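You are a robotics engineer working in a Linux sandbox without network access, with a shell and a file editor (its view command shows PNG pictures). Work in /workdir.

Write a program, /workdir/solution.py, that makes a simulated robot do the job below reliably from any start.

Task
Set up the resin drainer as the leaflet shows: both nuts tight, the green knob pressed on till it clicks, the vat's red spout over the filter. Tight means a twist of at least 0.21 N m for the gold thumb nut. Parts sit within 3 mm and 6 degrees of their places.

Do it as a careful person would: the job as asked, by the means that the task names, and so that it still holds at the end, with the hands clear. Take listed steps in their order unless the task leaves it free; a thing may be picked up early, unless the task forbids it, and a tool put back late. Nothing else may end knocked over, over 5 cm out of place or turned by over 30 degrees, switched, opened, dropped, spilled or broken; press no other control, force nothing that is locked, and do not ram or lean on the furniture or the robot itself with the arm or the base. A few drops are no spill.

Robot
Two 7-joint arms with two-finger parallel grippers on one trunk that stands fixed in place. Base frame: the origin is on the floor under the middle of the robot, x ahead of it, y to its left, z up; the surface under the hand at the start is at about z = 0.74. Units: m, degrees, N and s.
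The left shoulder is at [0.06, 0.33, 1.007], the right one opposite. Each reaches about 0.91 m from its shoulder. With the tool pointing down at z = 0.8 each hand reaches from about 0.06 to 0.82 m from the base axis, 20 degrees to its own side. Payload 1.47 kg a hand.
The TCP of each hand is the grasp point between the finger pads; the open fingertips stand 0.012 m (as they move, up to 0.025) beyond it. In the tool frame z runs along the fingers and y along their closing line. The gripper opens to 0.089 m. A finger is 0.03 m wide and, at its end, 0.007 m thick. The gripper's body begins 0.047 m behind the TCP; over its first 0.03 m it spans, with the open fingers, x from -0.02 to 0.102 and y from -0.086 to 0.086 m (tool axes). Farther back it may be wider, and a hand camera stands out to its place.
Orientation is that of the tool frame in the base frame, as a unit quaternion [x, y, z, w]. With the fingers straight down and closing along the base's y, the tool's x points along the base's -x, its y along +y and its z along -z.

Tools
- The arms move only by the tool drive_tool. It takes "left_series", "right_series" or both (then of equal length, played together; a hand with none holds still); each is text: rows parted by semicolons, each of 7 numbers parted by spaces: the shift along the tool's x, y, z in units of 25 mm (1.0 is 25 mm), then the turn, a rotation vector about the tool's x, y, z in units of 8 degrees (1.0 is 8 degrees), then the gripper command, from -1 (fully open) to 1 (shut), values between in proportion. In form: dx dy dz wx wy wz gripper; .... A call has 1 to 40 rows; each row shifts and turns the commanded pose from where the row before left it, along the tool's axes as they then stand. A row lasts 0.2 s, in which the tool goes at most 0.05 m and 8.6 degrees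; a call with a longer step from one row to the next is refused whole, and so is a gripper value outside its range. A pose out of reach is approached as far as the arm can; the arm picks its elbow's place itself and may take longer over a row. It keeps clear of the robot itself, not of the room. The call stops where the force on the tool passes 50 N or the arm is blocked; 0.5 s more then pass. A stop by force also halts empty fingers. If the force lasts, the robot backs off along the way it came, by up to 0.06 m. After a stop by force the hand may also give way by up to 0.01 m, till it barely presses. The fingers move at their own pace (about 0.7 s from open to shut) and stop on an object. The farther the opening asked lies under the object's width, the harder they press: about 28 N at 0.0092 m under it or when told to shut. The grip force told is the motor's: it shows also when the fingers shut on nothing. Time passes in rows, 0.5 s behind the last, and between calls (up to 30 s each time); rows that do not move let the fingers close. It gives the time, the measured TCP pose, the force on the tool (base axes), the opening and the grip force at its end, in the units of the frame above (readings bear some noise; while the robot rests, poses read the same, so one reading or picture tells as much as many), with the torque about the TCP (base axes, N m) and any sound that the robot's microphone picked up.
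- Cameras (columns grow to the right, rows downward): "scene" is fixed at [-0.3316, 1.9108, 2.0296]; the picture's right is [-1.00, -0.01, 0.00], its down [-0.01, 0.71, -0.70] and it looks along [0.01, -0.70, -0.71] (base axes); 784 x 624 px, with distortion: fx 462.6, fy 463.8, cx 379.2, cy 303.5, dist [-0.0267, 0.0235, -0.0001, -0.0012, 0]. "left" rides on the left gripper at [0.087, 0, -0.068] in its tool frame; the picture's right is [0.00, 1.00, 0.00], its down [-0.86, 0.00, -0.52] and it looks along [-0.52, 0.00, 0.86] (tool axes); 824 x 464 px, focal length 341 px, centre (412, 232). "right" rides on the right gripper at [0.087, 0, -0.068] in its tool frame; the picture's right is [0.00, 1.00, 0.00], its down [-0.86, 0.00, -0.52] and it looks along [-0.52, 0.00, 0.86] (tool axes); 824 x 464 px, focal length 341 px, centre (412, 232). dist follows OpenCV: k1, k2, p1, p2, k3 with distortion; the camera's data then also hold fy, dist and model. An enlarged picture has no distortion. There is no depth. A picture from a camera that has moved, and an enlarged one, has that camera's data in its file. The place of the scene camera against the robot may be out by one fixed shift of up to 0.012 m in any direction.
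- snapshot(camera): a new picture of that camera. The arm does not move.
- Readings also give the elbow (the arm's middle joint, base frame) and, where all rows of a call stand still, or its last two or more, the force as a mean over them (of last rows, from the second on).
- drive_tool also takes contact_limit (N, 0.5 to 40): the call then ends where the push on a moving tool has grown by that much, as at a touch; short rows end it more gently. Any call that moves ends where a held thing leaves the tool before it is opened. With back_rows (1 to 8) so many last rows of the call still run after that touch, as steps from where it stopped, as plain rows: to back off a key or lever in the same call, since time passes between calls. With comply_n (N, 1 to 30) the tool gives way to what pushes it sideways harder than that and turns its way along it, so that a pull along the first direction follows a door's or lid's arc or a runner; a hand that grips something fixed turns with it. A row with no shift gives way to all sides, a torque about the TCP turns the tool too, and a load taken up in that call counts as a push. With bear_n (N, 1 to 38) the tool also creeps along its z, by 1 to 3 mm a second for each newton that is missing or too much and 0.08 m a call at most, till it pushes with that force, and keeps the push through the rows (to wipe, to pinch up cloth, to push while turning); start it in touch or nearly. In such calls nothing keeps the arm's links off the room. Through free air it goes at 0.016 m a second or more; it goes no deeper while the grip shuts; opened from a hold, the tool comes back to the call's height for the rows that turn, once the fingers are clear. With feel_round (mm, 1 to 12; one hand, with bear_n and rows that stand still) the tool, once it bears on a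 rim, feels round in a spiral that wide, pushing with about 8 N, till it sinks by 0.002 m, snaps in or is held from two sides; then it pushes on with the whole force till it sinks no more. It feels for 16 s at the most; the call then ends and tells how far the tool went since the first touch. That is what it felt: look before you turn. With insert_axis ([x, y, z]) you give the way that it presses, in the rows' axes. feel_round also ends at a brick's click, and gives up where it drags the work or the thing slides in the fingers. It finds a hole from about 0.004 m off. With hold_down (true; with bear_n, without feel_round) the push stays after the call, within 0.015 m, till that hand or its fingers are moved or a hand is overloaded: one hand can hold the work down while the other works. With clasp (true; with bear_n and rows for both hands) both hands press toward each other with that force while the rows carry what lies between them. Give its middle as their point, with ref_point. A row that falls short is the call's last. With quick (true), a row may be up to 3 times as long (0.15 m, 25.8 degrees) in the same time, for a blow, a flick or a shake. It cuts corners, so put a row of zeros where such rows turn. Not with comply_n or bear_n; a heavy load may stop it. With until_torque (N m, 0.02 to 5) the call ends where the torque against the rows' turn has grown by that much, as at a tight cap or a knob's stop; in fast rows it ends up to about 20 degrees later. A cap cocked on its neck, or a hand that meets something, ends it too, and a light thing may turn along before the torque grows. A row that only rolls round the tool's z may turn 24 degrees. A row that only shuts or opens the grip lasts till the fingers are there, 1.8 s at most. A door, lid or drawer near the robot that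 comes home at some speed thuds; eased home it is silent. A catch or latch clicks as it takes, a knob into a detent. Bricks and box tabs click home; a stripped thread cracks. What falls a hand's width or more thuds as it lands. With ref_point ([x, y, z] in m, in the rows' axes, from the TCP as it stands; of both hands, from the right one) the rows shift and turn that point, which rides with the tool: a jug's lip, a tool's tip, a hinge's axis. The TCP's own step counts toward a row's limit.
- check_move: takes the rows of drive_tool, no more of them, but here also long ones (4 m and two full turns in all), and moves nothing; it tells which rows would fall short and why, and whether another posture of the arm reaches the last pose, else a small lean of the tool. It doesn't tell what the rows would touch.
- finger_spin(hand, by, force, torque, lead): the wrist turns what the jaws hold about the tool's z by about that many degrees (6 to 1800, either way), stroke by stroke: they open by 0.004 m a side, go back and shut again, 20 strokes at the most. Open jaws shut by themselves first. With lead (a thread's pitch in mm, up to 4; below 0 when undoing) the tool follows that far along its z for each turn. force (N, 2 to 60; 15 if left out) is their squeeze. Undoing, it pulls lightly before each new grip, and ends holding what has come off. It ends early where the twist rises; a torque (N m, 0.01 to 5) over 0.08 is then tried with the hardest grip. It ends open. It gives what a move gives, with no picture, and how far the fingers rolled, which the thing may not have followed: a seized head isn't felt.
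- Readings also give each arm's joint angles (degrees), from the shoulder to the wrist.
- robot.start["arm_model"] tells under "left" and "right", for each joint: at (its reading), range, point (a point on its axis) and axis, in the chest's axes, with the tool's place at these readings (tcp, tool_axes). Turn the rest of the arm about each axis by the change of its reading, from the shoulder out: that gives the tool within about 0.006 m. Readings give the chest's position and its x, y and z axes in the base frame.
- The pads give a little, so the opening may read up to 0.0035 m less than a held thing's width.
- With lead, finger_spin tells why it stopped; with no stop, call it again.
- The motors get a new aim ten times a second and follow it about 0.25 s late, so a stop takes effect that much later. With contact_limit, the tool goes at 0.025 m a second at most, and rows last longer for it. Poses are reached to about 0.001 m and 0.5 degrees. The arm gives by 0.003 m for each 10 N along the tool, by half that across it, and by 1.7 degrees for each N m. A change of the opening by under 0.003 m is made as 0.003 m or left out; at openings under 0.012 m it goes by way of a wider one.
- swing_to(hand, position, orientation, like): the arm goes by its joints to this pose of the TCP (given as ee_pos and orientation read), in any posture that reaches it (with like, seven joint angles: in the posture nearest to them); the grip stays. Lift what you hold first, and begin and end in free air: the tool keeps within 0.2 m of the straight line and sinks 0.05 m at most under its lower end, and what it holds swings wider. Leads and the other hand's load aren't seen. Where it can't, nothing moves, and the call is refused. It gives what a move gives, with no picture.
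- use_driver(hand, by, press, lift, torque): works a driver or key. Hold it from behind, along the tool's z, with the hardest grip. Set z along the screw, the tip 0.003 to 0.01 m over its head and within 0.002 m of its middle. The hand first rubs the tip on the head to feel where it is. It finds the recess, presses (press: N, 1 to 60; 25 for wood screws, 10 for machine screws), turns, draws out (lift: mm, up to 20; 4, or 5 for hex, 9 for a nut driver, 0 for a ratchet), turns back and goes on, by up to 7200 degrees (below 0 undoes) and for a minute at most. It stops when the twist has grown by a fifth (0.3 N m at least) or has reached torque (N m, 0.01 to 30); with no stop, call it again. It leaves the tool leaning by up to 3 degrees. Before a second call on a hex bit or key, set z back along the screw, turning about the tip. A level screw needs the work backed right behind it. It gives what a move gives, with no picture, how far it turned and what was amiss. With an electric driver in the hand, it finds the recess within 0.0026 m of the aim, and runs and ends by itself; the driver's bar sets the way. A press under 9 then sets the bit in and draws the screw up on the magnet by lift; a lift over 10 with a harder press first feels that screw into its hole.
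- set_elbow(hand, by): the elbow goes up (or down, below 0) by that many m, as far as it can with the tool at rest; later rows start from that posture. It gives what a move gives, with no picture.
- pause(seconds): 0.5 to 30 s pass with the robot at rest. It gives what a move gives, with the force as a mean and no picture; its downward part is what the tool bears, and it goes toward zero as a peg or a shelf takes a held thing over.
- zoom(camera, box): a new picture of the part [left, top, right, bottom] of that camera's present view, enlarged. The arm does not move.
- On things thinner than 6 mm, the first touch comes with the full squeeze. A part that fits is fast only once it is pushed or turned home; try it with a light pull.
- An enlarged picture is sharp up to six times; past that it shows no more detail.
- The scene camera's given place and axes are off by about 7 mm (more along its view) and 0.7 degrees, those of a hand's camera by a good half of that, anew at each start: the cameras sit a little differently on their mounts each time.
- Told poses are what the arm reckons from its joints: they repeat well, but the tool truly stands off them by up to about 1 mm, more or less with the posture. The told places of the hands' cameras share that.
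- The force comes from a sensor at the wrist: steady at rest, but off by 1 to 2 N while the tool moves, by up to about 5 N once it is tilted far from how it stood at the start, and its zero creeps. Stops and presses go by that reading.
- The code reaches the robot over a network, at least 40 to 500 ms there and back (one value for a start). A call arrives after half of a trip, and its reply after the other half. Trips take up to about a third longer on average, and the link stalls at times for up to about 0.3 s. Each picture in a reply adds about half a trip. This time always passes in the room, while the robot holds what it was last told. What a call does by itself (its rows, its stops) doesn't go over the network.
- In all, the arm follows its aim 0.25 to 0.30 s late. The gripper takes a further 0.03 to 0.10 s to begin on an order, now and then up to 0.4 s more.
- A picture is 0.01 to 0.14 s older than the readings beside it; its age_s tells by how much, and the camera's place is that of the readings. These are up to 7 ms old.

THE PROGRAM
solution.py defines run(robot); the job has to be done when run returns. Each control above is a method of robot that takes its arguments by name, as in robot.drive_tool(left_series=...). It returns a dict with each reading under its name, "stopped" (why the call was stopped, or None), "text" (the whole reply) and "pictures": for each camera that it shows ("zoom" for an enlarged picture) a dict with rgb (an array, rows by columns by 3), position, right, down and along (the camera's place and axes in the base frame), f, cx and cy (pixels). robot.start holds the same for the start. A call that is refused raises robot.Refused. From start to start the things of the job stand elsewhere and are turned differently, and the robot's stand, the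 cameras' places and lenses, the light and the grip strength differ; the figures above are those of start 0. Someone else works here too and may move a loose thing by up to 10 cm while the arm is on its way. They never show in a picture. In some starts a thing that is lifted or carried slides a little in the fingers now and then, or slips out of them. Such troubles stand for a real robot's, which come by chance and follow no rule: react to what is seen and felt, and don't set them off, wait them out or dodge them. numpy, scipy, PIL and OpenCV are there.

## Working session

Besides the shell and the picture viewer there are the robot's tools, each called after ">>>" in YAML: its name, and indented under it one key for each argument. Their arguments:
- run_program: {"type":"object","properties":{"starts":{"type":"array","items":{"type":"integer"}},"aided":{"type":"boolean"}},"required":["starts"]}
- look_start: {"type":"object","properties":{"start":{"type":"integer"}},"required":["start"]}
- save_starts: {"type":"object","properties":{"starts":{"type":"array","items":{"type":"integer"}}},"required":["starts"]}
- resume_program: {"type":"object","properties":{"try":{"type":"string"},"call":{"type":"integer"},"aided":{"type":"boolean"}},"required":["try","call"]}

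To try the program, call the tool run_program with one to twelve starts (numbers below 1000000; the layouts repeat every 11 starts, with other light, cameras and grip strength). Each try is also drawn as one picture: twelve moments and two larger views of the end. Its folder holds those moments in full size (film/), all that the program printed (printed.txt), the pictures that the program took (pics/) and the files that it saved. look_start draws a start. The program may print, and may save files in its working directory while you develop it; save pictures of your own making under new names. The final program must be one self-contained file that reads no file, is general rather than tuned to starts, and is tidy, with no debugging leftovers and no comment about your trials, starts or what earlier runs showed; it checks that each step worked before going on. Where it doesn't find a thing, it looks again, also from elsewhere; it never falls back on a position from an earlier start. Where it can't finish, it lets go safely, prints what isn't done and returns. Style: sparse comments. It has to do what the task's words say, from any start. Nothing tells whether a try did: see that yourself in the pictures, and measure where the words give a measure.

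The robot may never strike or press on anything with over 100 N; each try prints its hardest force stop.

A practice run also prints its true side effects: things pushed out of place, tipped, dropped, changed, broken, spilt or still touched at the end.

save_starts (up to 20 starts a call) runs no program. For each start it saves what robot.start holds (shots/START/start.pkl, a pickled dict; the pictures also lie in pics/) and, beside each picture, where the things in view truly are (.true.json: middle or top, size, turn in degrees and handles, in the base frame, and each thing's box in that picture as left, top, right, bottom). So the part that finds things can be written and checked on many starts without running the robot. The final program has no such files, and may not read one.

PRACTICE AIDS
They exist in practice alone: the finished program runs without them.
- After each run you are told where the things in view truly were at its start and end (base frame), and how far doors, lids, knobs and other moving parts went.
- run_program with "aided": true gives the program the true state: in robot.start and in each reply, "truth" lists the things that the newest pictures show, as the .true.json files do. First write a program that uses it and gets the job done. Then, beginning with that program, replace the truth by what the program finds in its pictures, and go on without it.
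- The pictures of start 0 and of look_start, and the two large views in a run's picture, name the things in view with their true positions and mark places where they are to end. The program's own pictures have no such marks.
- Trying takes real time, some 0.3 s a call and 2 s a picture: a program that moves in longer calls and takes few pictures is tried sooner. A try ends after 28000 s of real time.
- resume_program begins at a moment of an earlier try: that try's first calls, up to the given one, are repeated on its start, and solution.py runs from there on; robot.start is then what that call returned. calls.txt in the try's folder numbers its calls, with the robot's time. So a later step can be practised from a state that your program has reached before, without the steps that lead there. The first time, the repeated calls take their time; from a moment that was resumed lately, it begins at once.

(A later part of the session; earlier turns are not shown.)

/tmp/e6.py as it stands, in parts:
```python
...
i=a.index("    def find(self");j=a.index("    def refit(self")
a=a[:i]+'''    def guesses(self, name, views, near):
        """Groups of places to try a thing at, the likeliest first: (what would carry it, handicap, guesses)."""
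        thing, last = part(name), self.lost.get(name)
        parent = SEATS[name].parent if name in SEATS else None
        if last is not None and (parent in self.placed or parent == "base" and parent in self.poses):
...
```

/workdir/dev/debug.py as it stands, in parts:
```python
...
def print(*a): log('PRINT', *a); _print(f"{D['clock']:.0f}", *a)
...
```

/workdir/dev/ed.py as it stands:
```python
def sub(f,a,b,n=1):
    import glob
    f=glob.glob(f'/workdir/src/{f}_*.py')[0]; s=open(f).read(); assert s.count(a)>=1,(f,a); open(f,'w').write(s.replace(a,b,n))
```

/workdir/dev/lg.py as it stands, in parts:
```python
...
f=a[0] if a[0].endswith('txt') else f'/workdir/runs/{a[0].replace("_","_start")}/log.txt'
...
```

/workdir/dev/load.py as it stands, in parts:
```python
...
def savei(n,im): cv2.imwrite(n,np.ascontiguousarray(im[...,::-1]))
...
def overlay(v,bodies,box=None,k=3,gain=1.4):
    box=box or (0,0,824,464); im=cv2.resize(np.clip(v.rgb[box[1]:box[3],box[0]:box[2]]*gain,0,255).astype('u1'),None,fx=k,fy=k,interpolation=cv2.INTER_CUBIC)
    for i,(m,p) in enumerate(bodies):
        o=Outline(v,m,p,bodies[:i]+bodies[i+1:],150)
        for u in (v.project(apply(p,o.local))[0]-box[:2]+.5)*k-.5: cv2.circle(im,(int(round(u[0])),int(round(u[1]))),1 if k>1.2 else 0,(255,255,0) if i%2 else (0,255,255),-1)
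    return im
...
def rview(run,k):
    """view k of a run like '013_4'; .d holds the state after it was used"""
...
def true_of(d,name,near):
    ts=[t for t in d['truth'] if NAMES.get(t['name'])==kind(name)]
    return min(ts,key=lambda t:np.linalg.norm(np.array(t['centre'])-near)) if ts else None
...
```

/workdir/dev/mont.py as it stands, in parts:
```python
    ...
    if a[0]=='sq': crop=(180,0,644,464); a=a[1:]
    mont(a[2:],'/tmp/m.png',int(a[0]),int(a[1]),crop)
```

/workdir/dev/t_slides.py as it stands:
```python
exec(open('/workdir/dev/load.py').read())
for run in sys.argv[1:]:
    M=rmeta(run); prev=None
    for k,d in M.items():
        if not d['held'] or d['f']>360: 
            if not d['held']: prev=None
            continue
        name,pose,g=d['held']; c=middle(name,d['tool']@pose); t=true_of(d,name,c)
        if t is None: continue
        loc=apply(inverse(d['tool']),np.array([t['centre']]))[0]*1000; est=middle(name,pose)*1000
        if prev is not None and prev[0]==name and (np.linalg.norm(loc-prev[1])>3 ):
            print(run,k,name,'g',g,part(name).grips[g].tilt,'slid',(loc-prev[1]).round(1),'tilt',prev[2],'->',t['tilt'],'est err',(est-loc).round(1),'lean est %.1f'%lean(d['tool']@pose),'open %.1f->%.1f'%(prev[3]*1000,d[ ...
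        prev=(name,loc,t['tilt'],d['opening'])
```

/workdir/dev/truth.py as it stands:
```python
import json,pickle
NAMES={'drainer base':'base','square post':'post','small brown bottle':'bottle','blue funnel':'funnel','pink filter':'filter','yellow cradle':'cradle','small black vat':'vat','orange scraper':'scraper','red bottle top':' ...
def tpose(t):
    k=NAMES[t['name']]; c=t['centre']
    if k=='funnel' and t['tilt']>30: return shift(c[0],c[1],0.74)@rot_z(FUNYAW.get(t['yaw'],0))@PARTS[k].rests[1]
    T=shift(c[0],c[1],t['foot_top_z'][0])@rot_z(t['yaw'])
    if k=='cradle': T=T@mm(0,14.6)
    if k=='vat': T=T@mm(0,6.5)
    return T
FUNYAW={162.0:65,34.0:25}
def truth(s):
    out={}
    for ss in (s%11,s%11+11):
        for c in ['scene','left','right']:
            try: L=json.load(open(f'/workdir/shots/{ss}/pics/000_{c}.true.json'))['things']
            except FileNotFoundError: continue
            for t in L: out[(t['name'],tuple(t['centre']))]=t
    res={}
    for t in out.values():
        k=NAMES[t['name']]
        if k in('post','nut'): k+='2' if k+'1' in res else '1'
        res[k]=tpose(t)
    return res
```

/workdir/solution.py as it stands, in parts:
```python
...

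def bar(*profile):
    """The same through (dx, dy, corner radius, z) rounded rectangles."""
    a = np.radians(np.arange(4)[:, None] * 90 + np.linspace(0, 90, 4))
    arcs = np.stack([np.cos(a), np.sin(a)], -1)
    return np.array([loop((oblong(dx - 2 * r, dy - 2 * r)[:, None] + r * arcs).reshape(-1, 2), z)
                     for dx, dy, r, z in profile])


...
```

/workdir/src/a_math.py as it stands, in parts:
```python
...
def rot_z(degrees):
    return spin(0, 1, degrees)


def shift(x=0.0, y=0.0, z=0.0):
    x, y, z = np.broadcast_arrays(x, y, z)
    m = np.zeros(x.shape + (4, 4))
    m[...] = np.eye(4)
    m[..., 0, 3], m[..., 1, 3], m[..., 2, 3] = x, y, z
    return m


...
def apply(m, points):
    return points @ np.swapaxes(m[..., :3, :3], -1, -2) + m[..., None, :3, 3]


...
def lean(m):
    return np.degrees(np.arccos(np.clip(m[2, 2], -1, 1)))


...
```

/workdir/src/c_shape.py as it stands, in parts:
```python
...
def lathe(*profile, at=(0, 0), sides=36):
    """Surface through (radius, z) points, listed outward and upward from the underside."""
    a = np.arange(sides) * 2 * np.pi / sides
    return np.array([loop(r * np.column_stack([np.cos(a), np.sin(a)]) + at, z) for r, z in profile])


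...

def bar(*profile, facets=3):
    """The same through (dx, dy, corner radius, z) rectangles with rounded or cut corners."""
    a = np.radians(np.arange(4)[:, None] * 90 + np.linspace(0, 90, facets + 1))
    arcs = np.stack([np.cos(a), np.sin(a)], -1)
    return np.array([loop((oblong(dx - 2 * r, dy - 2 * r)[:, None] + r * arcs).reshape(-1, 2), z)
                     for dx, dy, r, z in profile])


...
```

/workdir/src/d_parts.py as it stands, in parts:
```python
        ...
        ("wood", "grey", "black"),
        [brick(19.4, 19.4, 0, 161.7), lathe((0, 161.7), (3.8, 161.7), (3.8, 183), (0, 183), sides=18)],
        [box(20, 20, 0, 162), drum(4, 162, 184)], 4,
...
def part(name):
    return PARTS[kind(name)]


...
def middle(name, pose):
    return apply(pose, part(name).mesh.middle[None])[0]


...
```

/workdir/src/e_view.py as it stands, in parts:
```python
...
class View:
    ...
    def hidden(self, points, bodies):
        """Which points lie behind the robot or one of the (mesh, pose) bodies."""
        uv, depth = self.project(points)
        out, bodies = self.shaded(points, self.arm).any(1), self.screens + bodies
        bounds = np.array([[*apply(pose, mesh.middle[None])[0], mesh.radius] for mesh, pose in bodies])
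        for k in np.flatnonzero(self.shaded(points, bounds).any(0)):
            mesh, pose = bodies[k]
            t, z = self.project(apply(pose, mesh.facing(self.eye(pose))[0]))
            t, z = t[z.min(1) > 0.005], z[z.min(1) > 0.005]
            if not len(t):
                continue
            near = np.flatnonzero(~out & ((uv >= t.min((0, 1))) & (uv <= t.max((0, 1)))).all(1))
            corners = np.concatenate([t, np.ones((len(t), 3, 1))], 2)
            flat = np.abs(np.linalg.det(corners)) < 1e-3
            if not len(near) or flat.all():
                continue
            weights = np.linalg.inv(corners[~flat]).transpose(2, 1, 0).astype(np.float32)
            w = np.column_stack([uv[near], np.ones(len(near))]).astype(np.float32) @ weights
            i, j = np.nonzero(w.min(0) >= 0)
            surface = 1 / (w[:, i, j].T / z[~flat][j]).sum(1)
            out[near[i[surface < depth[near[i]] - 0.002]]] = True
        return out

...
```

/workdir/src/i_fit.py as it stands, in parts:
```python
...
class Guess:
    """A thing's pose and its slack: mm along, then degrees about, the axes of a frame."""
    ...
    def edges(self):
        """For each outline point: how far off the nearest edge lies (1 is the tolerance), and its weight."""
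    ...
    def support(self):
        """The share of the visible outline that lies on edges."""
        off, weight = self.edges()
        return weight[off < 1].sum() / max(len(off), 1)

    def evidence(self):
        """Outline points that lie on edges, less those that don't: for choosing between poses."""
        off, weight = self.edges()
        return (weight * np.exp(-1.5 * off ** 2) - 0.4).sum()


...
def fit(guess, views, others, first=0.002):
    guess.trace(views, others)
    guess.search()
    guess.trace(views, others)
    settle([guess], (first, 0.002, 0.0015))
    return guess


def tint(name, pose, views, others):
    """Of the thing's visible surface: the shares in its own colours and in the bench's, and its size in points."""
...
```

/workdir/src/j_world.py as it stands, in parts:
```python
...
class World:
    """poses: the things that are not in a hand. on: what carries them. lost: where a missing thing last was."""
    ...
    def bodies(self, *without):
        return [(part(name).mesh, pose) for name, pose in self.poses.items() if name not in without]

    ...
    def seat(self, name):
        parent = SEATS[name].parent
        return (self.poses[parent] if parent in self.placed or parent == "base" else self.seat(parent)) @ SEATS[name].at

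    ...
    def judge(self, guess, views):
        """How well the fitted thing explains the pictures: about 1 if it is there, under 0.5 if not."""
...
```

```bash
cd /workdir; cat dev/t_sim.py dev/fake.py dev/lg.py dev/t_held.py
```

```text
# crude stand-in robot (kinematics + flat renderer) to exercise code paths:  t_sim.py LAYOUT [event ...]  event = drop:part[:rest] | move:part | slide:part
exec(open('/workdir/dev/fake.py').read())
import os,shutil
K=int(sys.argv[1]); EV=[e.split(':') for e in sys.argv[2:]]; out=f'/tmp/sim{K}'; shutil.rmtree(out,ignore_errors=True); os.makedirs(out); os.chdir(out)
COL=dict(base=(75,72,78),block=(200,160,115),scraper=(235,110,40),cap=(220,60,55),spindle=(180,135,90),bottle=(50,32,22),funnel=(50,110,220),roll=(225,220,215),knob=(110,200,50),filter=(235,110,165),post=(150,140,125),cradle=(215,170,30),nut=(200,140,45),vat=(40,38,40),leaflet=(225,222,215))
class Sim(FakeRobot):
    def __init__(s,k):
        s.start=start(k); s.st={a:b for a,b in s.start.items() if a!='pictures'}; r=Rig(s); s.chain=r.chain; s.rng=np.random.default_rng(k)
        s.P=pickle.load(open(f'/tmp/w{k}.pkl','rb'))[0]; s.held=None; s.turn={}; s.cams={}
        for h in HANDS:
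            p=s.start['pictures'][h]; s.cams[h]=inverse(r.tool(h))@frame(p['position'],np.column_stack([p['right'],p['down'],p['along']])); s.set(h,r.joints(h))
        s.start=dict(s.st,pictures={h:s.render(h) for h in HANDS})
    def T(s,h): return s.chain[h].tool(np.array(s.st[h+'_joint angles']))
    def set(s,h,q):
        T=s.chain[h].tool(q); s.st.update({h+'_joint angles':q.tolist(),h+'_ee_pos':T[:3,3].tolist(),h+'_orientation':Rotation.from_matrix(T[:3,:3]).as_quat().tolist()})
        if s.held and s.held[0]==h: s.P[s.held[1]]=T@s.held[2]
    def render(s,h,box=(0,0,824,464)):
        C=s.T(h)@s.cams[h]; k=824/(box[2]-box[0]); f=341*k; c=np.array([412-box[0],232-box[1]])*k; W,H=824,464
        u,v=np.meshgrid((np.arange(W)+.5-c[0])/f,(np.arange(H)+.5-c[1])/f); ray=np.stack([u,v,u*0+1],-1)@C[:3,:3].T
        zb=np.where(ray[...,2]<-.01,(BENCH-C[2,3])/ray[...,2],9).astype('f4'); p=C[:3,3]+ray*zb[...,None]
        im=np.where(((p[...,0]>.21)&(p[...,0]<1.005)&(p[...,1]>-.66)&(p[...,1]<.8))[...,None],[100,135,108],[120,100,75]).astype('f4')
        B=[(part(n).mesh,P,COL[kind(n)]) for n,P in s.P.items()]+[(finger_mesh(s.st[h+'_opening']),s.T(h),(25,25,25))]
        if 'vat' in s.P: B.append((Mesh(brick(28.2,13,14,18.1,(0,-76.6))),s.P['vat'],(220,50,40)))
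        for m,P,col in B:
            L=inverse(C)@P; t=apply(L,m.triangles.reshape(-1,3)).reshape(-1,3,3); n=m.normals@L[:3,:3].T; sh=.78+.22*(m.normals@P[:3,:3].T@unit(np.array([.5,.3,.8])))
            ok=(t[:,:,2].min(1)>.01)&((n*t[:,0]).sum(1)<0); uv=t[...,:2]/np.maximum(t[...,2:],1e-3)*f+c-.5
            ok&=(uv.max(1)>0).all(1)&(uv.min(1)<[W,H]).all(1)
            for i in np.flatnonzero(ok):
                x0,y0=np.maximum(np.floor(uv[i].min(0)),0).astype(int); x1,y1=np.minimum(np.ceil(uv[i].max(0))+1,[W,H]).astype(int)
                M=np.column_stack([uv[i],np.ones(3)])
                if abs(np.linalg.det(M))<1e-4: continue
                M=np.linalg.inv(M); w=np.arange(x0,x1)[None,:,None]*M[0]+np.arange(y0,y1)[:,None,None]*M[1]+M[2]; z=1/np.maximum(w@(1/t[i,:,2]),1e-6)
                hit=(w.min(2)>=-1e-6)&(z<zb[y0:y1,x0:x1]); zb[y0:y1,x0:x1][hit]=z[hit]; im[y0:y1,x0:x1][hit]=np.array(col)*sh[i]
        im=np.clip(cv2.GaussianBlur(im,(0,0),.7)+s.rng.normal(0,1.2,im.shape),0,255).astype('u1')
        return dict(rgb=im,position=C[:3,3],right=C[:3,0],down=C[:3,1],along=C[:3,2],f=f,cx=c[0],cy=c[1])
    def snapshot(s,camera): return dict(s.st,stopped=None,pictures={camera:s.render(camera)})
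    def zoom(s,camera,box): return dict(s.st,stopped=None,pictures={'zoom':s.render(camera,box)})
    def free(s,n,near,rest):
        for _ in range(500):
            P=shift(*near[:2]+s.rng.uniform(-.08,.08,2),BENCH)@rot_z(s.rng.uniform(0,360))@part(n).rests[rest]
            if min(Obstacle(part(o).solids,Q).gaps(skin_balls(n,P)[None])[0] for o,Q in s.P.items() if o!=n)>.015: return P
        return s.free(n,near+s.rng.uniform(-.1,.1,3),rest)
    def swing_to(s,hand,position,orientation,like):
        s.set(hand,np.array(like)); s.st['clock']+=3
        for e in list(EV):
            if e[0]=='drop' and s.held and kind(s.held[1])==e[1]: n=s.held[1]; s.held=None; s.P[n]=s.free(n,s.P[n][:3,3],int(e[2]) if e[2:] else 0); s.st[hand+'_opening']=s.ask; EV.remove(e)
            if e[0]=='slide' and s.held and kind(s.held[1])==e[1]: s.held[2]=mm(1,0,4)@rot_y(4)@s.held[2]; s.set(hand,np.array(like)); EV.remove(e)
            if e[0]=='move' and not s.held and e[1] in s.P and np.linalg.norm(s.P[e[1]][:3,3]-position)<.16: s.P[e[1]]=s.free(e[1],s.P[e[1]][:3,3],0); EV.remove(e)
        return dict(s.st,stopped=None)
    def floor(s,n,P):
        w=World(); w.poses=s.P
        for m in [m for m in SEATS if kind(m)==kind(n)]:
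            S=w.seat(m)
            if np.linalg.norm((P-S)[:2,3])<.01: return S[2,3]+(THREAD*(kind(n)=='nut')+.0015*(n=='vat') if np.linalg.norm((P-S)[:2,3])<.002+.004*(n=='vat') else SEATS[m].depth)
        return P[2,3]-apply(P,part(n).mesh.points)[:,2].min()+BENCH
    def drive_tool(s,**k):
        h='left' if 'left_series' in k else 'right'; rows=np.array([r.split() for r in k[h+'_series'].split(';')],float); assert len(rows)<=40
        q=np.array(s.st[h+'_joint angles']); T=s.T(h); stop=heard=None; mz=0; n=s.held and s.held[0]==h and s.held[1]
        for r in rows:
            v=np.r_[r[:3]*.025,np.radians(r[3:6]*8)]; roll=abs(r[3:5]).max()<1e-4 and abs(r[5])>0
            assert np.linalg.norm(v[:3])<=.05 and np.linalg.norm(r[3:6])*8<=(24 if roll else 8.6)
            N=T@twist(v)
            if n and 'contact_limit' in k and N[2,3]<T[2,3]:
                P=N@s.held[2]; fl=s.floor(n,P)
                if P[2,3]<fl: N=shift(0,0,min(fl-P[2,3],T[2,3]-N[2,3]))@N; stop='touch'
            if not n and k.get('contact_limit',0)>15: heard='snap'*(k['contact_limit']>20); N=T; stop='touch'
            if roll: q[6]+=r[5]*8*s.chain[h].sign[6]
            q=s.chain[h].follow(q[None],N[None])[0][0]
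            if n and kind(n)=='nut' and 'until_torque' in k: s.turn[n]=s.turn.get(n,0)+np.linalg.norm(r[3:6])*8; stop='torque' if s.turn[n]>2200 else None
            T=N; s.st['clock']+=.2; s.set(h,q)
            if stop: break
        if n and s.turn.get(n,0)>2200 and not stop and abs(rows[0,3:6]).max()>0: mz=s.st[h+'_moment'][2]+.1
        if n and kind(n)=='nut' and abs(rows[0,:6]).max()==0 and rows[0,6]>0.5: mz=s.st[h+'_moment'][2]
        s.st[h+'_moment']=[0,0,mz]; s.ask=w=(1-rows[-1,6])/2*WIDEST; s.st['clock']+=1
        if n and w>s.held[3]: s.held=n=None
        elif not s.held and w<s.st[h+'_opening']-.003:
            for m,P in s.P.items():
                p=apply(inverse(T)@P,part(m).mesh.scatter(4000)[0]); p=p[(abs(p[:,0])<.015)&(p[:,2]<fingertip(.02)-.002)&(p[:,2]>-.02)&(abs(p[:,1])<s.st[h+'_opening']/2)]
                if len(p)>3 and np.ptp(p[:,1])>w: s.held=[h,m,shift(0,-(p[:,1].max()+p[:,1].min())/2,0)@inverse(T)@P,np.ptp(p[:,1])]; n=m; s.set(h,q)
        s.st[h+'_opening']=s.held[3] if n else w; return dict(s.st,stopped=stop,heard=heard)
r=Sim(K); exec(open('/workdir/dev/debug.py').read()); run(r)
exec(open('/workdir/dev/load.py').read())
class FakeRobot:
    class Refused(Exception): pass
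    def __init__(s,k): s.start=start(k)
def setup(k):
    rig=Rig(FakeRobot(k)); w=World(); w.poses,_,w.low,w.high,w.on=pickle.load(open(f'/tmp/w{k}.pkl','rb'))
    t=Tactics(rig,w); t.choose_parking()
    for h in HANDS: rig.state[h+'_joint angles']=t.parked[h]
    return rig,w,t
def desc(t):
    if not t: return 'None'
    return f"{t.pick.hand[0]} g{part(t.name).grips.index(t.pick.grip)}({t.pick.grip.tilt}) {t.pick.cost:.1f}+{t.put.cost:.1f}={t.cost:.1f} {sorted(t.blockers) or ''}"
import sys,re
# brief view of a log: lg.py FILE [from to] ; -a all lines
a=[x for x in sys.argv[1:] if x[0]!='-']; full='-a' in sys.argv
lo,hi=(float(a[1]),float(a[2])) if len(a)>2 else (0,1e9)
f=a[0] if a[0].endswith('txt') else f'/workdir/runs/{a[0].replace("_","_start")}/log.txt'
for l in open(f):
    l=l.rstrip()
    try: t=float(l[:6])
    except: print(l); continue
    if not lo<=t<=hi: continue
    l=re.sub(r' +',' ',l); l=re.sub(r'STOP stopped in row (\d+) \(\w+ hand\): (the force on the tool changed|the torque).*?(HEARD|$)',r'STOP\1 \3',l); l=l.replace("{'contact_limit': ",'{').replace(' tilt 0.0/0','').replace(', ',' ').replace(' q ',' ')
    if '-m' not in sys.argv: l=re.sub(r' M \[.*?\]','',l)
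    if full: print(l[:190]); continue
    show=any(k in l for k in ('PRINT','< lower','< confirm','< tighten','HEARD','> fetch','< wrench','> search','real ','GONE','faint','SLID','< find'))
    m=re.search(r'(refit|held) v\d+ (\w+) (\w+ )?\[([\d. ]*)\]',l)
    if m:
        s=[float(x) for x in m[4].split()]
        T=re.search(r'T\[(.*?)\]',l); T=max(abs(float(x)) for x in T[1].split()) if T else 0
        if m[1]=='refit' and (m[3]!='True ' or s[0]<0.5): show=True
        if m[1]=='held':
            d=max(abs(float(x)) for x in re.search(r' d\[(.*?)\]',l)[1].split())
            show=d>1.5
        if T>3.2 and '-t' in sys.argv: show=True
    if '< find' in l and t<40 and '-f' not in sys.argv: show=False
    if show: print(l[:170])
exec(open('/workdir/dev/load.py').read())
import copy, collections
np.set_printoptions(precision=1)
if '-nc' in sys.argv: BRIGHT=()
rng=np.random.default_rng(1)
def moved(v,tool):
    w=copy.copy(v); c=tool@inverse(v.tool); w.told=c@v.told; w.tool=tool; w.screens=[(m,c@p) for m,p in v.screens]; w.arm=v.arm[:0]; return w
EV=[]; _ev=Guess.evidence
def ev(self): r=_ev(self); EV.append(round(r)); return r
Guess.evidence=ev
R=collections.defaultdict(lambda: dict(n=0,false=[],jump=[],rec=[],bad=[]))
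only=[a for a in sys.argv[1:] if a[0].isalpha()]
for run in [a for a in sys.argv[1:] if a[0].isdigit()]:
    h=None; M=rmeta(run)
    for k,d in M.items():
        if not d['held']: h=None; continue
        n,p,g=d['held']
        if d['f']>360 or only and kind(n) not in only or (run=='024_18' and k>111): continue
        t=true_of(d,n,d['tool'][:3,3])
        if h is None or h.name!=n: h=Hold(n,d['hand'],None,d['gripped'],d['opening'],d['tool']@d['gripped'],None); cnt=0; prev=None
        cnt+=1
        c=t and apply(inverse(d['tool']),np.array([t['centre']]))[0]
        real=t is not None and np.linalg.norm(c-middle(n,h.pose))>0.008
        if cnt>(9 if '-q' in sys.argv else 5) and not real: continue
        v=rview(run,k); views=[v]
        if k+1 in M and M[k+1]['f']>360: views.append(rview(run,k+1))
        w=Worker.__new__(Worker); w.world=World(); w.world.poses=d['poses']
        before=copy.copy(h); w.held=h; w.fit_held(views); r=R[kind(n)]; r['n']+=1
        e=(middle(n,h.pose)-c)*1000 if t else np.zeros(3)
        if h.gripped is not before.gripped or real: r['false'].append((run,k,'REAL' if real else '',((h.pose-before.pose)[:3,3]*1000).round().astype(int).tolist(),e.round().astype(int).tolist(),'was',((middle(n,before.pose)-c)*1000).round().astype(int).tolist() if t else '',EV[-3:-1]))
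        elif cnt>2: r['jump'].append(np.linalg.norm((h.pose-before.pose)[:3,3])*1000)
        if cnt in (2,3) and not real and '-q' not in sys.argv:
            for i in range(2):
                s=rng.uniform(0.005,0.032); w.held=b=copy.copy(before); sl=shift(*-b.down*s); b.pose=sl@b.pose; b.gripped=sl@b.gripped; w.fit_held(views)
                e=np.linalg.norm((b.pose-h.pose)[:3,3])*1000; r['rec'].append(e)
                if e>3: r['bad'].append((run[4:],k,round(s*1000),round(e)))
for n,r in R.items():
    print(f"{n:8s} n {r['n']:3d} jump {np.percentile(r['jump'] or [0],[50,90,100])} left {np.percentile(r['rec'] or [0],[50,90,100])} {len(r['bad'])}/{len(r['rec'])} {r['bad']}"+''.join(f'\n     {x}' for x in r['false']))
```

```bash
cd /workdir; cp -r src bak/src_1040; cat > /tmp/e1.py <<'E'
exec(open('/workdir/dev/ed.py').read())
sub('c','''def bar(*profile, facets=3):
    """The same through (dx, dy, corner radius, z) rectangles with rounded or cut corners."""
    a = np.radians(np.arange(4)[:, None] * 90 + np.linspace(0, 90, facets + 1))''','''def bar(*profile):
    """The same through (dx, dy, corner radius, z) rectangles with rounded corners."""
    a = np.radians(np.arange(4)[:, None] * 90 + np.linspace(0, 90, 4))''')
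sub('d','lathe((0, 161.7), (3.8, 161.7), (3.8, 183), (0, 183), sides=18)]','lathe((0, 161.7), (3.8, 161.7), (3.8, 181), (3, 183), (0, 183), sides=18)]')
sub('e','''            surface = 1 / (w[:, i, j].T / z[~flat][j]).sum(1)
            out[near[i[surface < depth[near[i]] - 0.002]]] = True''','''            nearness = (w[:, i, j].T / z[~flat][j]).sum(1)
            out[near[i[nearness * (depth[near[i]] - 0.002) > 1]]] = True''')
E
python3 /tmp/e1.py
cat > /tmp/a.py <<'E'
exec(open('/workdir/dev/load.py').read())
for run,ks in (('024_15',(117,)),('024_18',(107,108,109,110,111))):
  for k in ks:
    v=rview(run,k)
    if v is None: print(k,None); continue
    d=v.d; print(run,k,[f.split('/')[-1] for f in glob.glob(f"/workdir/runs/{run.replace('_','_start')}/v{k:03d}_*")],sorted(d['poses']))
    for n in ('post1','post2'):
        if n in d['poses']:
            p=d['poses'][n]; oth=[(part(a).mesh,b) for a,b in d['poses'].items() if a!=n]
            if lean(p)<10: continue
            m=middle(n,p); f=shift(*m)@rot_z(180)@shift(*-m)@p
            for q in (p,f):
                g=fit(Guess(n,q,(8,8,0,0,0,4),shift(*m)),[v],oth,0.004); t=true_of(d,n,m)
                print('  ',n,round(g.support(),2),round(g.evidence()),len(g.edges()[0]),tint(n,g.pose,[v],oth),((middle(n,g.pose)-t['centre'])*1000).round(1) if t else None)
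E
OMP_NUM_THREADS=1 python3 /tmp/a.py; python3 dev/lg.py 024_15 | grep -n -A6 -B6 "on base" | head -50; python3 dev/lg.py 024_18 | grep -A8 -B6 "search ==== post" | head -60
```

```text
024_15 117 ['v117_search.jpg'] ['base', 'block', 'bottle', 'cap', 'cradle', 'filter', 'funnel', 'knob', 'leaflet', 'nut1', 'nut2', 'post1', 'roll', 'scraper', 'spindle', 'vat']
024_18 107 ['v107_look.jpg'] ['base', 'block', 'bottle', 'cap', 'cradle', 'filter', 'funnel', 'knob', 'leaflet', 'nut1', 'nut2', 'post1', 'roll', 'scraper', 'spindle', 'vat']
024_18 108 ['v108_search.jpg'] ['base', 'block', 'bottle', 'cap', 'cradle', 'filter', 'funnel', 'knob', 'leaflet', 'nut1', 'nut2', 'post1', 'roll', 'scraper', 'spindle', 'vat']
024_18 109 ['v109_look.jpg'] ['base', 'block', 'bottle', 'cap', 'cradle', 'filter', 'funnel', 'knob', 'leaflet', 'nut1', 'nut2', 'post1', 'post2', 'roll', 'scraper', 'spindle', 'vat']
   post2 0.86 98 257 (np.float32(0.7075237), np.float32(0.0769879), 39) [-8.2 19.6 -0.3]
   post2 0.77 68 249 (np.float32(0.6853966), np.float32(0.10006821), 40) [-5.6 14.2 -0.3]
024_18 110 ['v110_look.jpg'] ['base', 'block', 'bottle', 'cap', 'cradle', 'filter', 'funnel', 'knob', 'leaflet', 'nut1', 'nut2', 'post1', 'post2', 'roll', 'scraper', 'spindle', 'vat']
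   post2 1.0 124 286 (np.float32(0.74604493), np.float32(0.00015690396), 36) [-8.3 19.6 -0.3]
   post2 0.88 87 278 (np.float32(0.7750255), np.float32(0.0002003628), 36) [-5.9 14.7 -0.3]
024_18 111 ['v111_look.jpg'] ['base', 'block', 'bottle', 'cap', 'cradle', 'filter', 'funnel', 'knob', 'leaflet', 'nut1', 'nut2', 'post1', 'post2', 'roll', 'scraper', 'spindle', 'vat']
   post2 0.93 119 284 (np.float32(0.80122346), np.float32(0.0023112611), 31) [-8.3 20.  -0.3]
   post2 0.78 76 294 (np.float32(0.81604564), np.float32(0.00018063225), 27) [-8.3 20.  -0.3]
137- 875.4 < lower height 27.7 off [0.8 1.5]
138- 877.0 PRINT the post met something as it was set down; trying again
139- 886.5 < lower height -0.7 off [-0.9 0.5]
140- 890.3 > fetch post2 l g2(-15) 0.9+0.3=1.1 to [0.65 0.11]
141- 907.7 PRINT the post has slipped out of the fingers; trying again
142- 907.7 > search ==== post2
143: 909.4 < find post2 1.13 [0.65 0.11 0.84] on base T[175.5 -44.2 0.5] tilt 1.3/0 yaw 0.5
144- 909.4 > fetch cradle l g0(0) 0.5+0.8=1.3 to [0.56 0.13]
145- 912.3 PRINT the left arm stopped: stopped (left hand): the held thing left the tool; the commanded pose is now the measured one; trying again
146- 912.3 > fetch cradle l g0(0) 0.9+0.8=1.8 to [0.56 0.13]
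147- 940.0 refit v122 post2 False [0.06] 54 tint 0.00 1.00 1 d[0. 0. 0.] 0.0deg T[182.6 -45.8 0.5] tilt 1.3/0 yaw 0.4
148- 943.6 refit v123 post2 False [0.08] 50 tint 0.00 0.00 0 d[0. 0. 0.] 0.0deg T[182.6 -45.8 0.5] tilt 1.3/0 yaw 0.4
149- 948.5 < lower height 20.2 off [-0.3 0. ]
 372.9 > fetch post1 l g0(0) 0.4+0.3=0.7 to [0.51 0.03]
 401.4 < lower height 0.2 off [-0.4 -0.9]
 404.6 < confirm post1 seat d[ 0.3 0.6 -0.6] 90.7deg
 404.6 > fetch post2 l g2(-15) 0.8+0.7=1.5 to [ 0.67 -0.06]
 420.8 PRINT the left arm stopped: stopped (left hand): the held thing left the tool; the commanded pose is now the measured one; trying again
 422.8 PRINT the post has slipped out of the fingers; trying again
 422.8 > search ==== post2
 424.0 < find post2 0.00
 428.5 < find post2 0.00 [3s]
 434.1 < find post2 0.00 [3s]
 467.1 < find post2 0.93 [0.69 0.15 0.75] on None T[ 1.7 0.2 -0.3] tilt 90.0/90 yaw -0.3 [6s]
 467.1 > fetch post2 l g12(-90) 3.3+0.7=4.8 to [0.31 0.14]
 482.3 refit v107 post2 False [0.03] 230 tint 0.00 1.00 31 d[0. 0. 0.] 0.0deg T[-52.9 -70. -0.3] tilt 90.0/90 yaw 7.6
 482.3 < find post2 0.00
 486.4 PRINT the post is not where it was; trying again
 486.4 > search ==== post2
 488.1 < find post2 0.95 [0.73 0.24 0.75] on None T[-8.9 19.6 -0.3] tilt 90.0/90 yaw 8.9
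 488.1 > fetch post2 l g13(45) 3.5+0.5=4.9 to [0.31 0.14]
 509.8 < lower height 21.3 off [-0.7 0.8]
 510.8 PRINT the post met something as it was set down; trying again
 515.0 < lower height 20.7 off [-0.2 -0.3]
 515.9 PRINT the post met something as it was set down; trying again
 517.0 held v115 post2 [0.84 0.21 1.0 0.91] SLID 181 d[-0.3 -0.4 -2.6] 1.7deg T[ 1. -1.6 22.5] tilt 2.0/178 yaw -0.1
 519.9 < lower height 23.0 off [-0.5 -0.5]
```

```bash
cd /workdir; cat > /tmp/a.py <<'E'
exec(open('/workdir/dev/load.py').read())
run='024_18'; P=rview(run,109).d['poses']; n='post2'; ims=[]
for k in (108,109,110,111):
    v=rview(run,k); d=v.d; p=P[n]; oth=[(part(a).mesh,b) for a,b in P.items() if a!=n]
    m=middle(n,p); c=apply(p,np.array([[0,0,.081]]))[0]; f=shift(*c)@rot_z(180)@shift(*-c)@p
    for q in (p,f):
        g=fit(Guess(n,q,(3,3,0,0,0,2),shift(*m)),[v],oth,0.004); t=true_of(d,n,m)
        print(k,n,round(g.support(),2),round(g.evidence()),len(g.edges()[0]),((middle(n,g.pose)-t['centre'])*1000).round(1) if t else None)
        if q is p: ims.append(overlay(v,[(part(n).mesh,g.pose)],k=1))
savei('/tmp/m.png',np.vstack([np.hstack(ims[:2]),np.hstack(ims[2:])]))
v=rview('024_15',117); d=v.d; w=World(); w.poses=dict(d['poses']); w.placed=set(d['placed']); w.on=dict(d['on'])
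g=fit(Guess('post2',w.seat('post2'),(2,2,2,1.5,1.5,2),w.seat('post2')),[v],w.bodies(),0.004); print(w.judge(g,[v]),len(g.edges()[0]),tint('post2',g.pose,[v],w.bodies()))
E
OMP_NUM_THREADS=1 python3 /tmp/a.py
```

```text
108 post2 0.81 44 119 [-8.9 19.6 -0.3]
108 post2 0.76 43 136 [ 0.4  0.4 -0.3]
109 post2 0.86 98 257 [-8.2 19.6 -0.3]
109 post2 0.97 114 238 [ 1.1  0.4 -0.3]
110 post2 1.0 124 286 [-8.3 19.6 -0.3]
110 post2 1.0 132 306 [ 0.9  0.4 -0.3]
111 post2 0.93 119 285 [-8.3 20.  -0.3]
111 post2 0.94 129 308 [ 0.8  0.9 -0.3]
1.1273893999016802 23 (np.float32(0.9826933), np.float32(0.007653762), 4)
```

View /tmp/m.png

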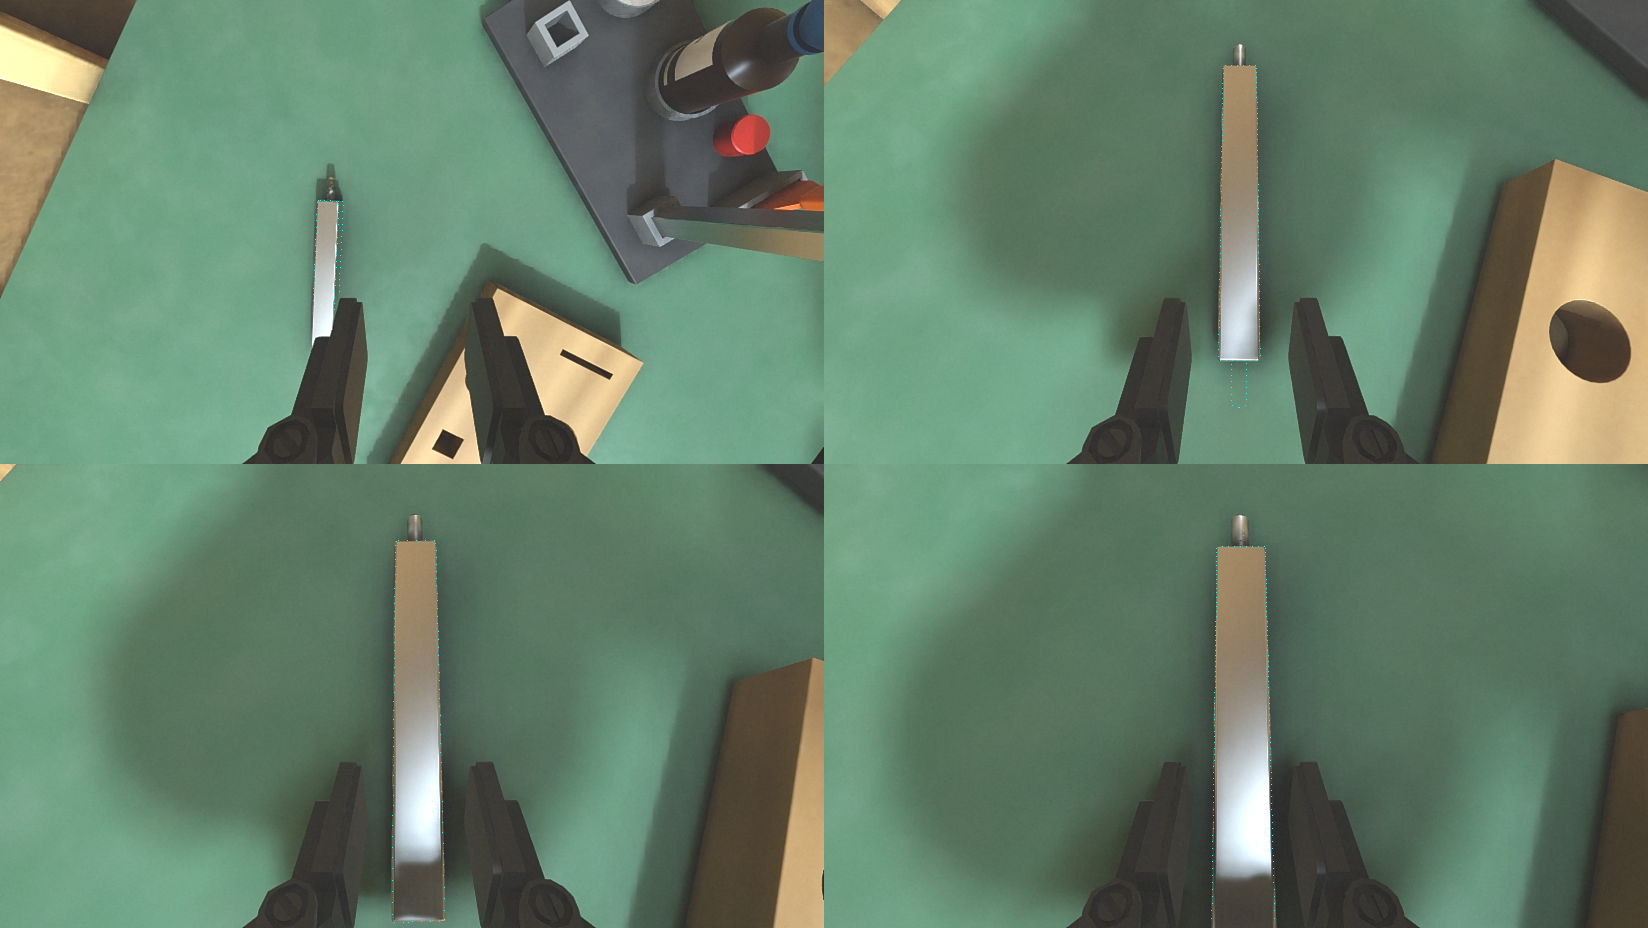

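```bash
cd /workdir; ls runs | tr '\n' ' '; echo; grep -H "PRINT" runs/02[0-4]*/log.txt | sed 's/runs.//; s/.log.txt//; s/; trying again//' | grep -E "slipped|not where" | awk '{$1=$1};1' | cut -c1-100 | head -70; python3 dev/t_slides.py 024_{11..21} | cut -c1-170
```

```text
002_start0 003_start0 004_start0 005_start0 006_start0 007_start0 008_start0 009_start0 010_start0 011_start0 011_start1 011_start10 011_start2 011_start3 011_start4 011_start5 011_start6 011_start7 011_start8 011_start9 012_start0 012_start4 012_start7 012_start9 013_start0 013_start4 013_start7 013_start9 014_start4 015_start7 016_start4 017_start4 018_start0 019_start4 020_start4 021_start4 022_start0 023_start4 024_start11 024_start12 024_start13 024_start14 024_start15 024_start16 024_start17 024_start18 024_start19 024_start20 024_start21 
024_start12: 377.8 PRINT the cap is not where it was
024_start14: 113.9 PRINT the bottle is not where it was
024_start15: 907.7 PRINT the post has slipped out of the fingers
024_start16: 183.6 PRINT the cap is not where it was
024_start16: 437.7 PRINT the cap is not where it was
024_start16: 807.2 PRINT the cap is not where it was
024_start16:1292.2 PRINT the vat is not where it was
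024_start16:1314.4 PRINT the vat is not where it was
024_start17: 407.1 PRINT the cap is not where it was
024_start17: 503.2 PRINT the cradle is not where it was
024_start17:1444.2 PRINT the vat is not where it was
024_start17:1472.1 PRINT the vat is not where it was
024_start17:1497.1 PRINT the vat is not where it was
024_start17:1521.6 PRINT the vat is not where it was
024_start17:1545.8 PRINT the vat is not where it was
024_start17:1568.9 PRINT the vat is not where it was
024_start18: 289.1 PRINT the filter has slipped out of the fingers
024_start18: 422.8 PRINT the post has slipped out of the fingers
024_start18: 486.4 PRINT the post is not where it was
024_start19: 499.6 PRINT the nut has slipped out of the fingers
024_start20: 685.7 PRINT the vat has slipped out of the fingers
024_start21: 100.0 PRINT the knob is not where it was
024_12 30 scraper g 0 0 slid [ 2.4  0.1 30.1] tilt 1 -> 2 est err [ -1.    0.4 -29.2] lean est 1.9 open 12.9->12.9
024_12 39 scraper g 0 0 slid [ 3.2  0.6 -2. ] tilt 2 -> 1 est err [  0.2   0.7 -29.1] lean est 3.6 open 12.9->12.9
024_12 53 scraper g 0 0 slid [0.8 2.9 1.1] tilt 2 -> 9 est err [ -5.9  -2.2 -31.1] lean est 3.5 open 13.3->14.0
024_13 71 post1 g 0 0 slid [1.2 1.1 2.9] tilt 0 -> 0 est err [-0.4  0.  -1.2] lean est 0.6 open 20.1->20.1
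024_13 104 cradle g 7 30 slid [-1.3  1.6  4.4] tilt 0 -> 4 est err [ 0.5 -1.   0.3] lean est 3.7 open 69.9->69.9
024_15 90 post2 g 0 0 slid [-1.2  1.2 19.5] tilt 0 -> 0 est err [ -1.2  -0.4 -19.1] lean est 0.9 open 19.9->19.9
024_20 46 funnel g 0 0 slid [-0.3  1.2 -3.9] tilt 0 -> 1 est err [-4.3 -0.7  3.2] lean est 2.7 open 58.4->57.5
024_21 22 scraper g 0 0 slid [-0.  -0.8  3.3] tilt 3 -> 0 est err [ 0.3  0.4 -3.2] lean est 1.1 open 12.7->12.7
024_21 46 spindle g 4 -30 slid [-9.5 -0.1 15.9] tilt 0 -> 0 est err [  9.1   0.  -15.7] lean est 0.4 open 32.0->31.5
024_21 102 post1 g 0 0 slid [-1.2 -1.3  5.3] tilt 0 -> 2 est err [-0.6  0.2  0.7] lean est 1.1 open 20.0->20.0
024_21 178 vat g 0 0 slid [0.6 0.2 4.7] tilt 25 -> 25 est err [-1.3  0.5  1. ] lean est 25.2 open 12.0->12.0
```

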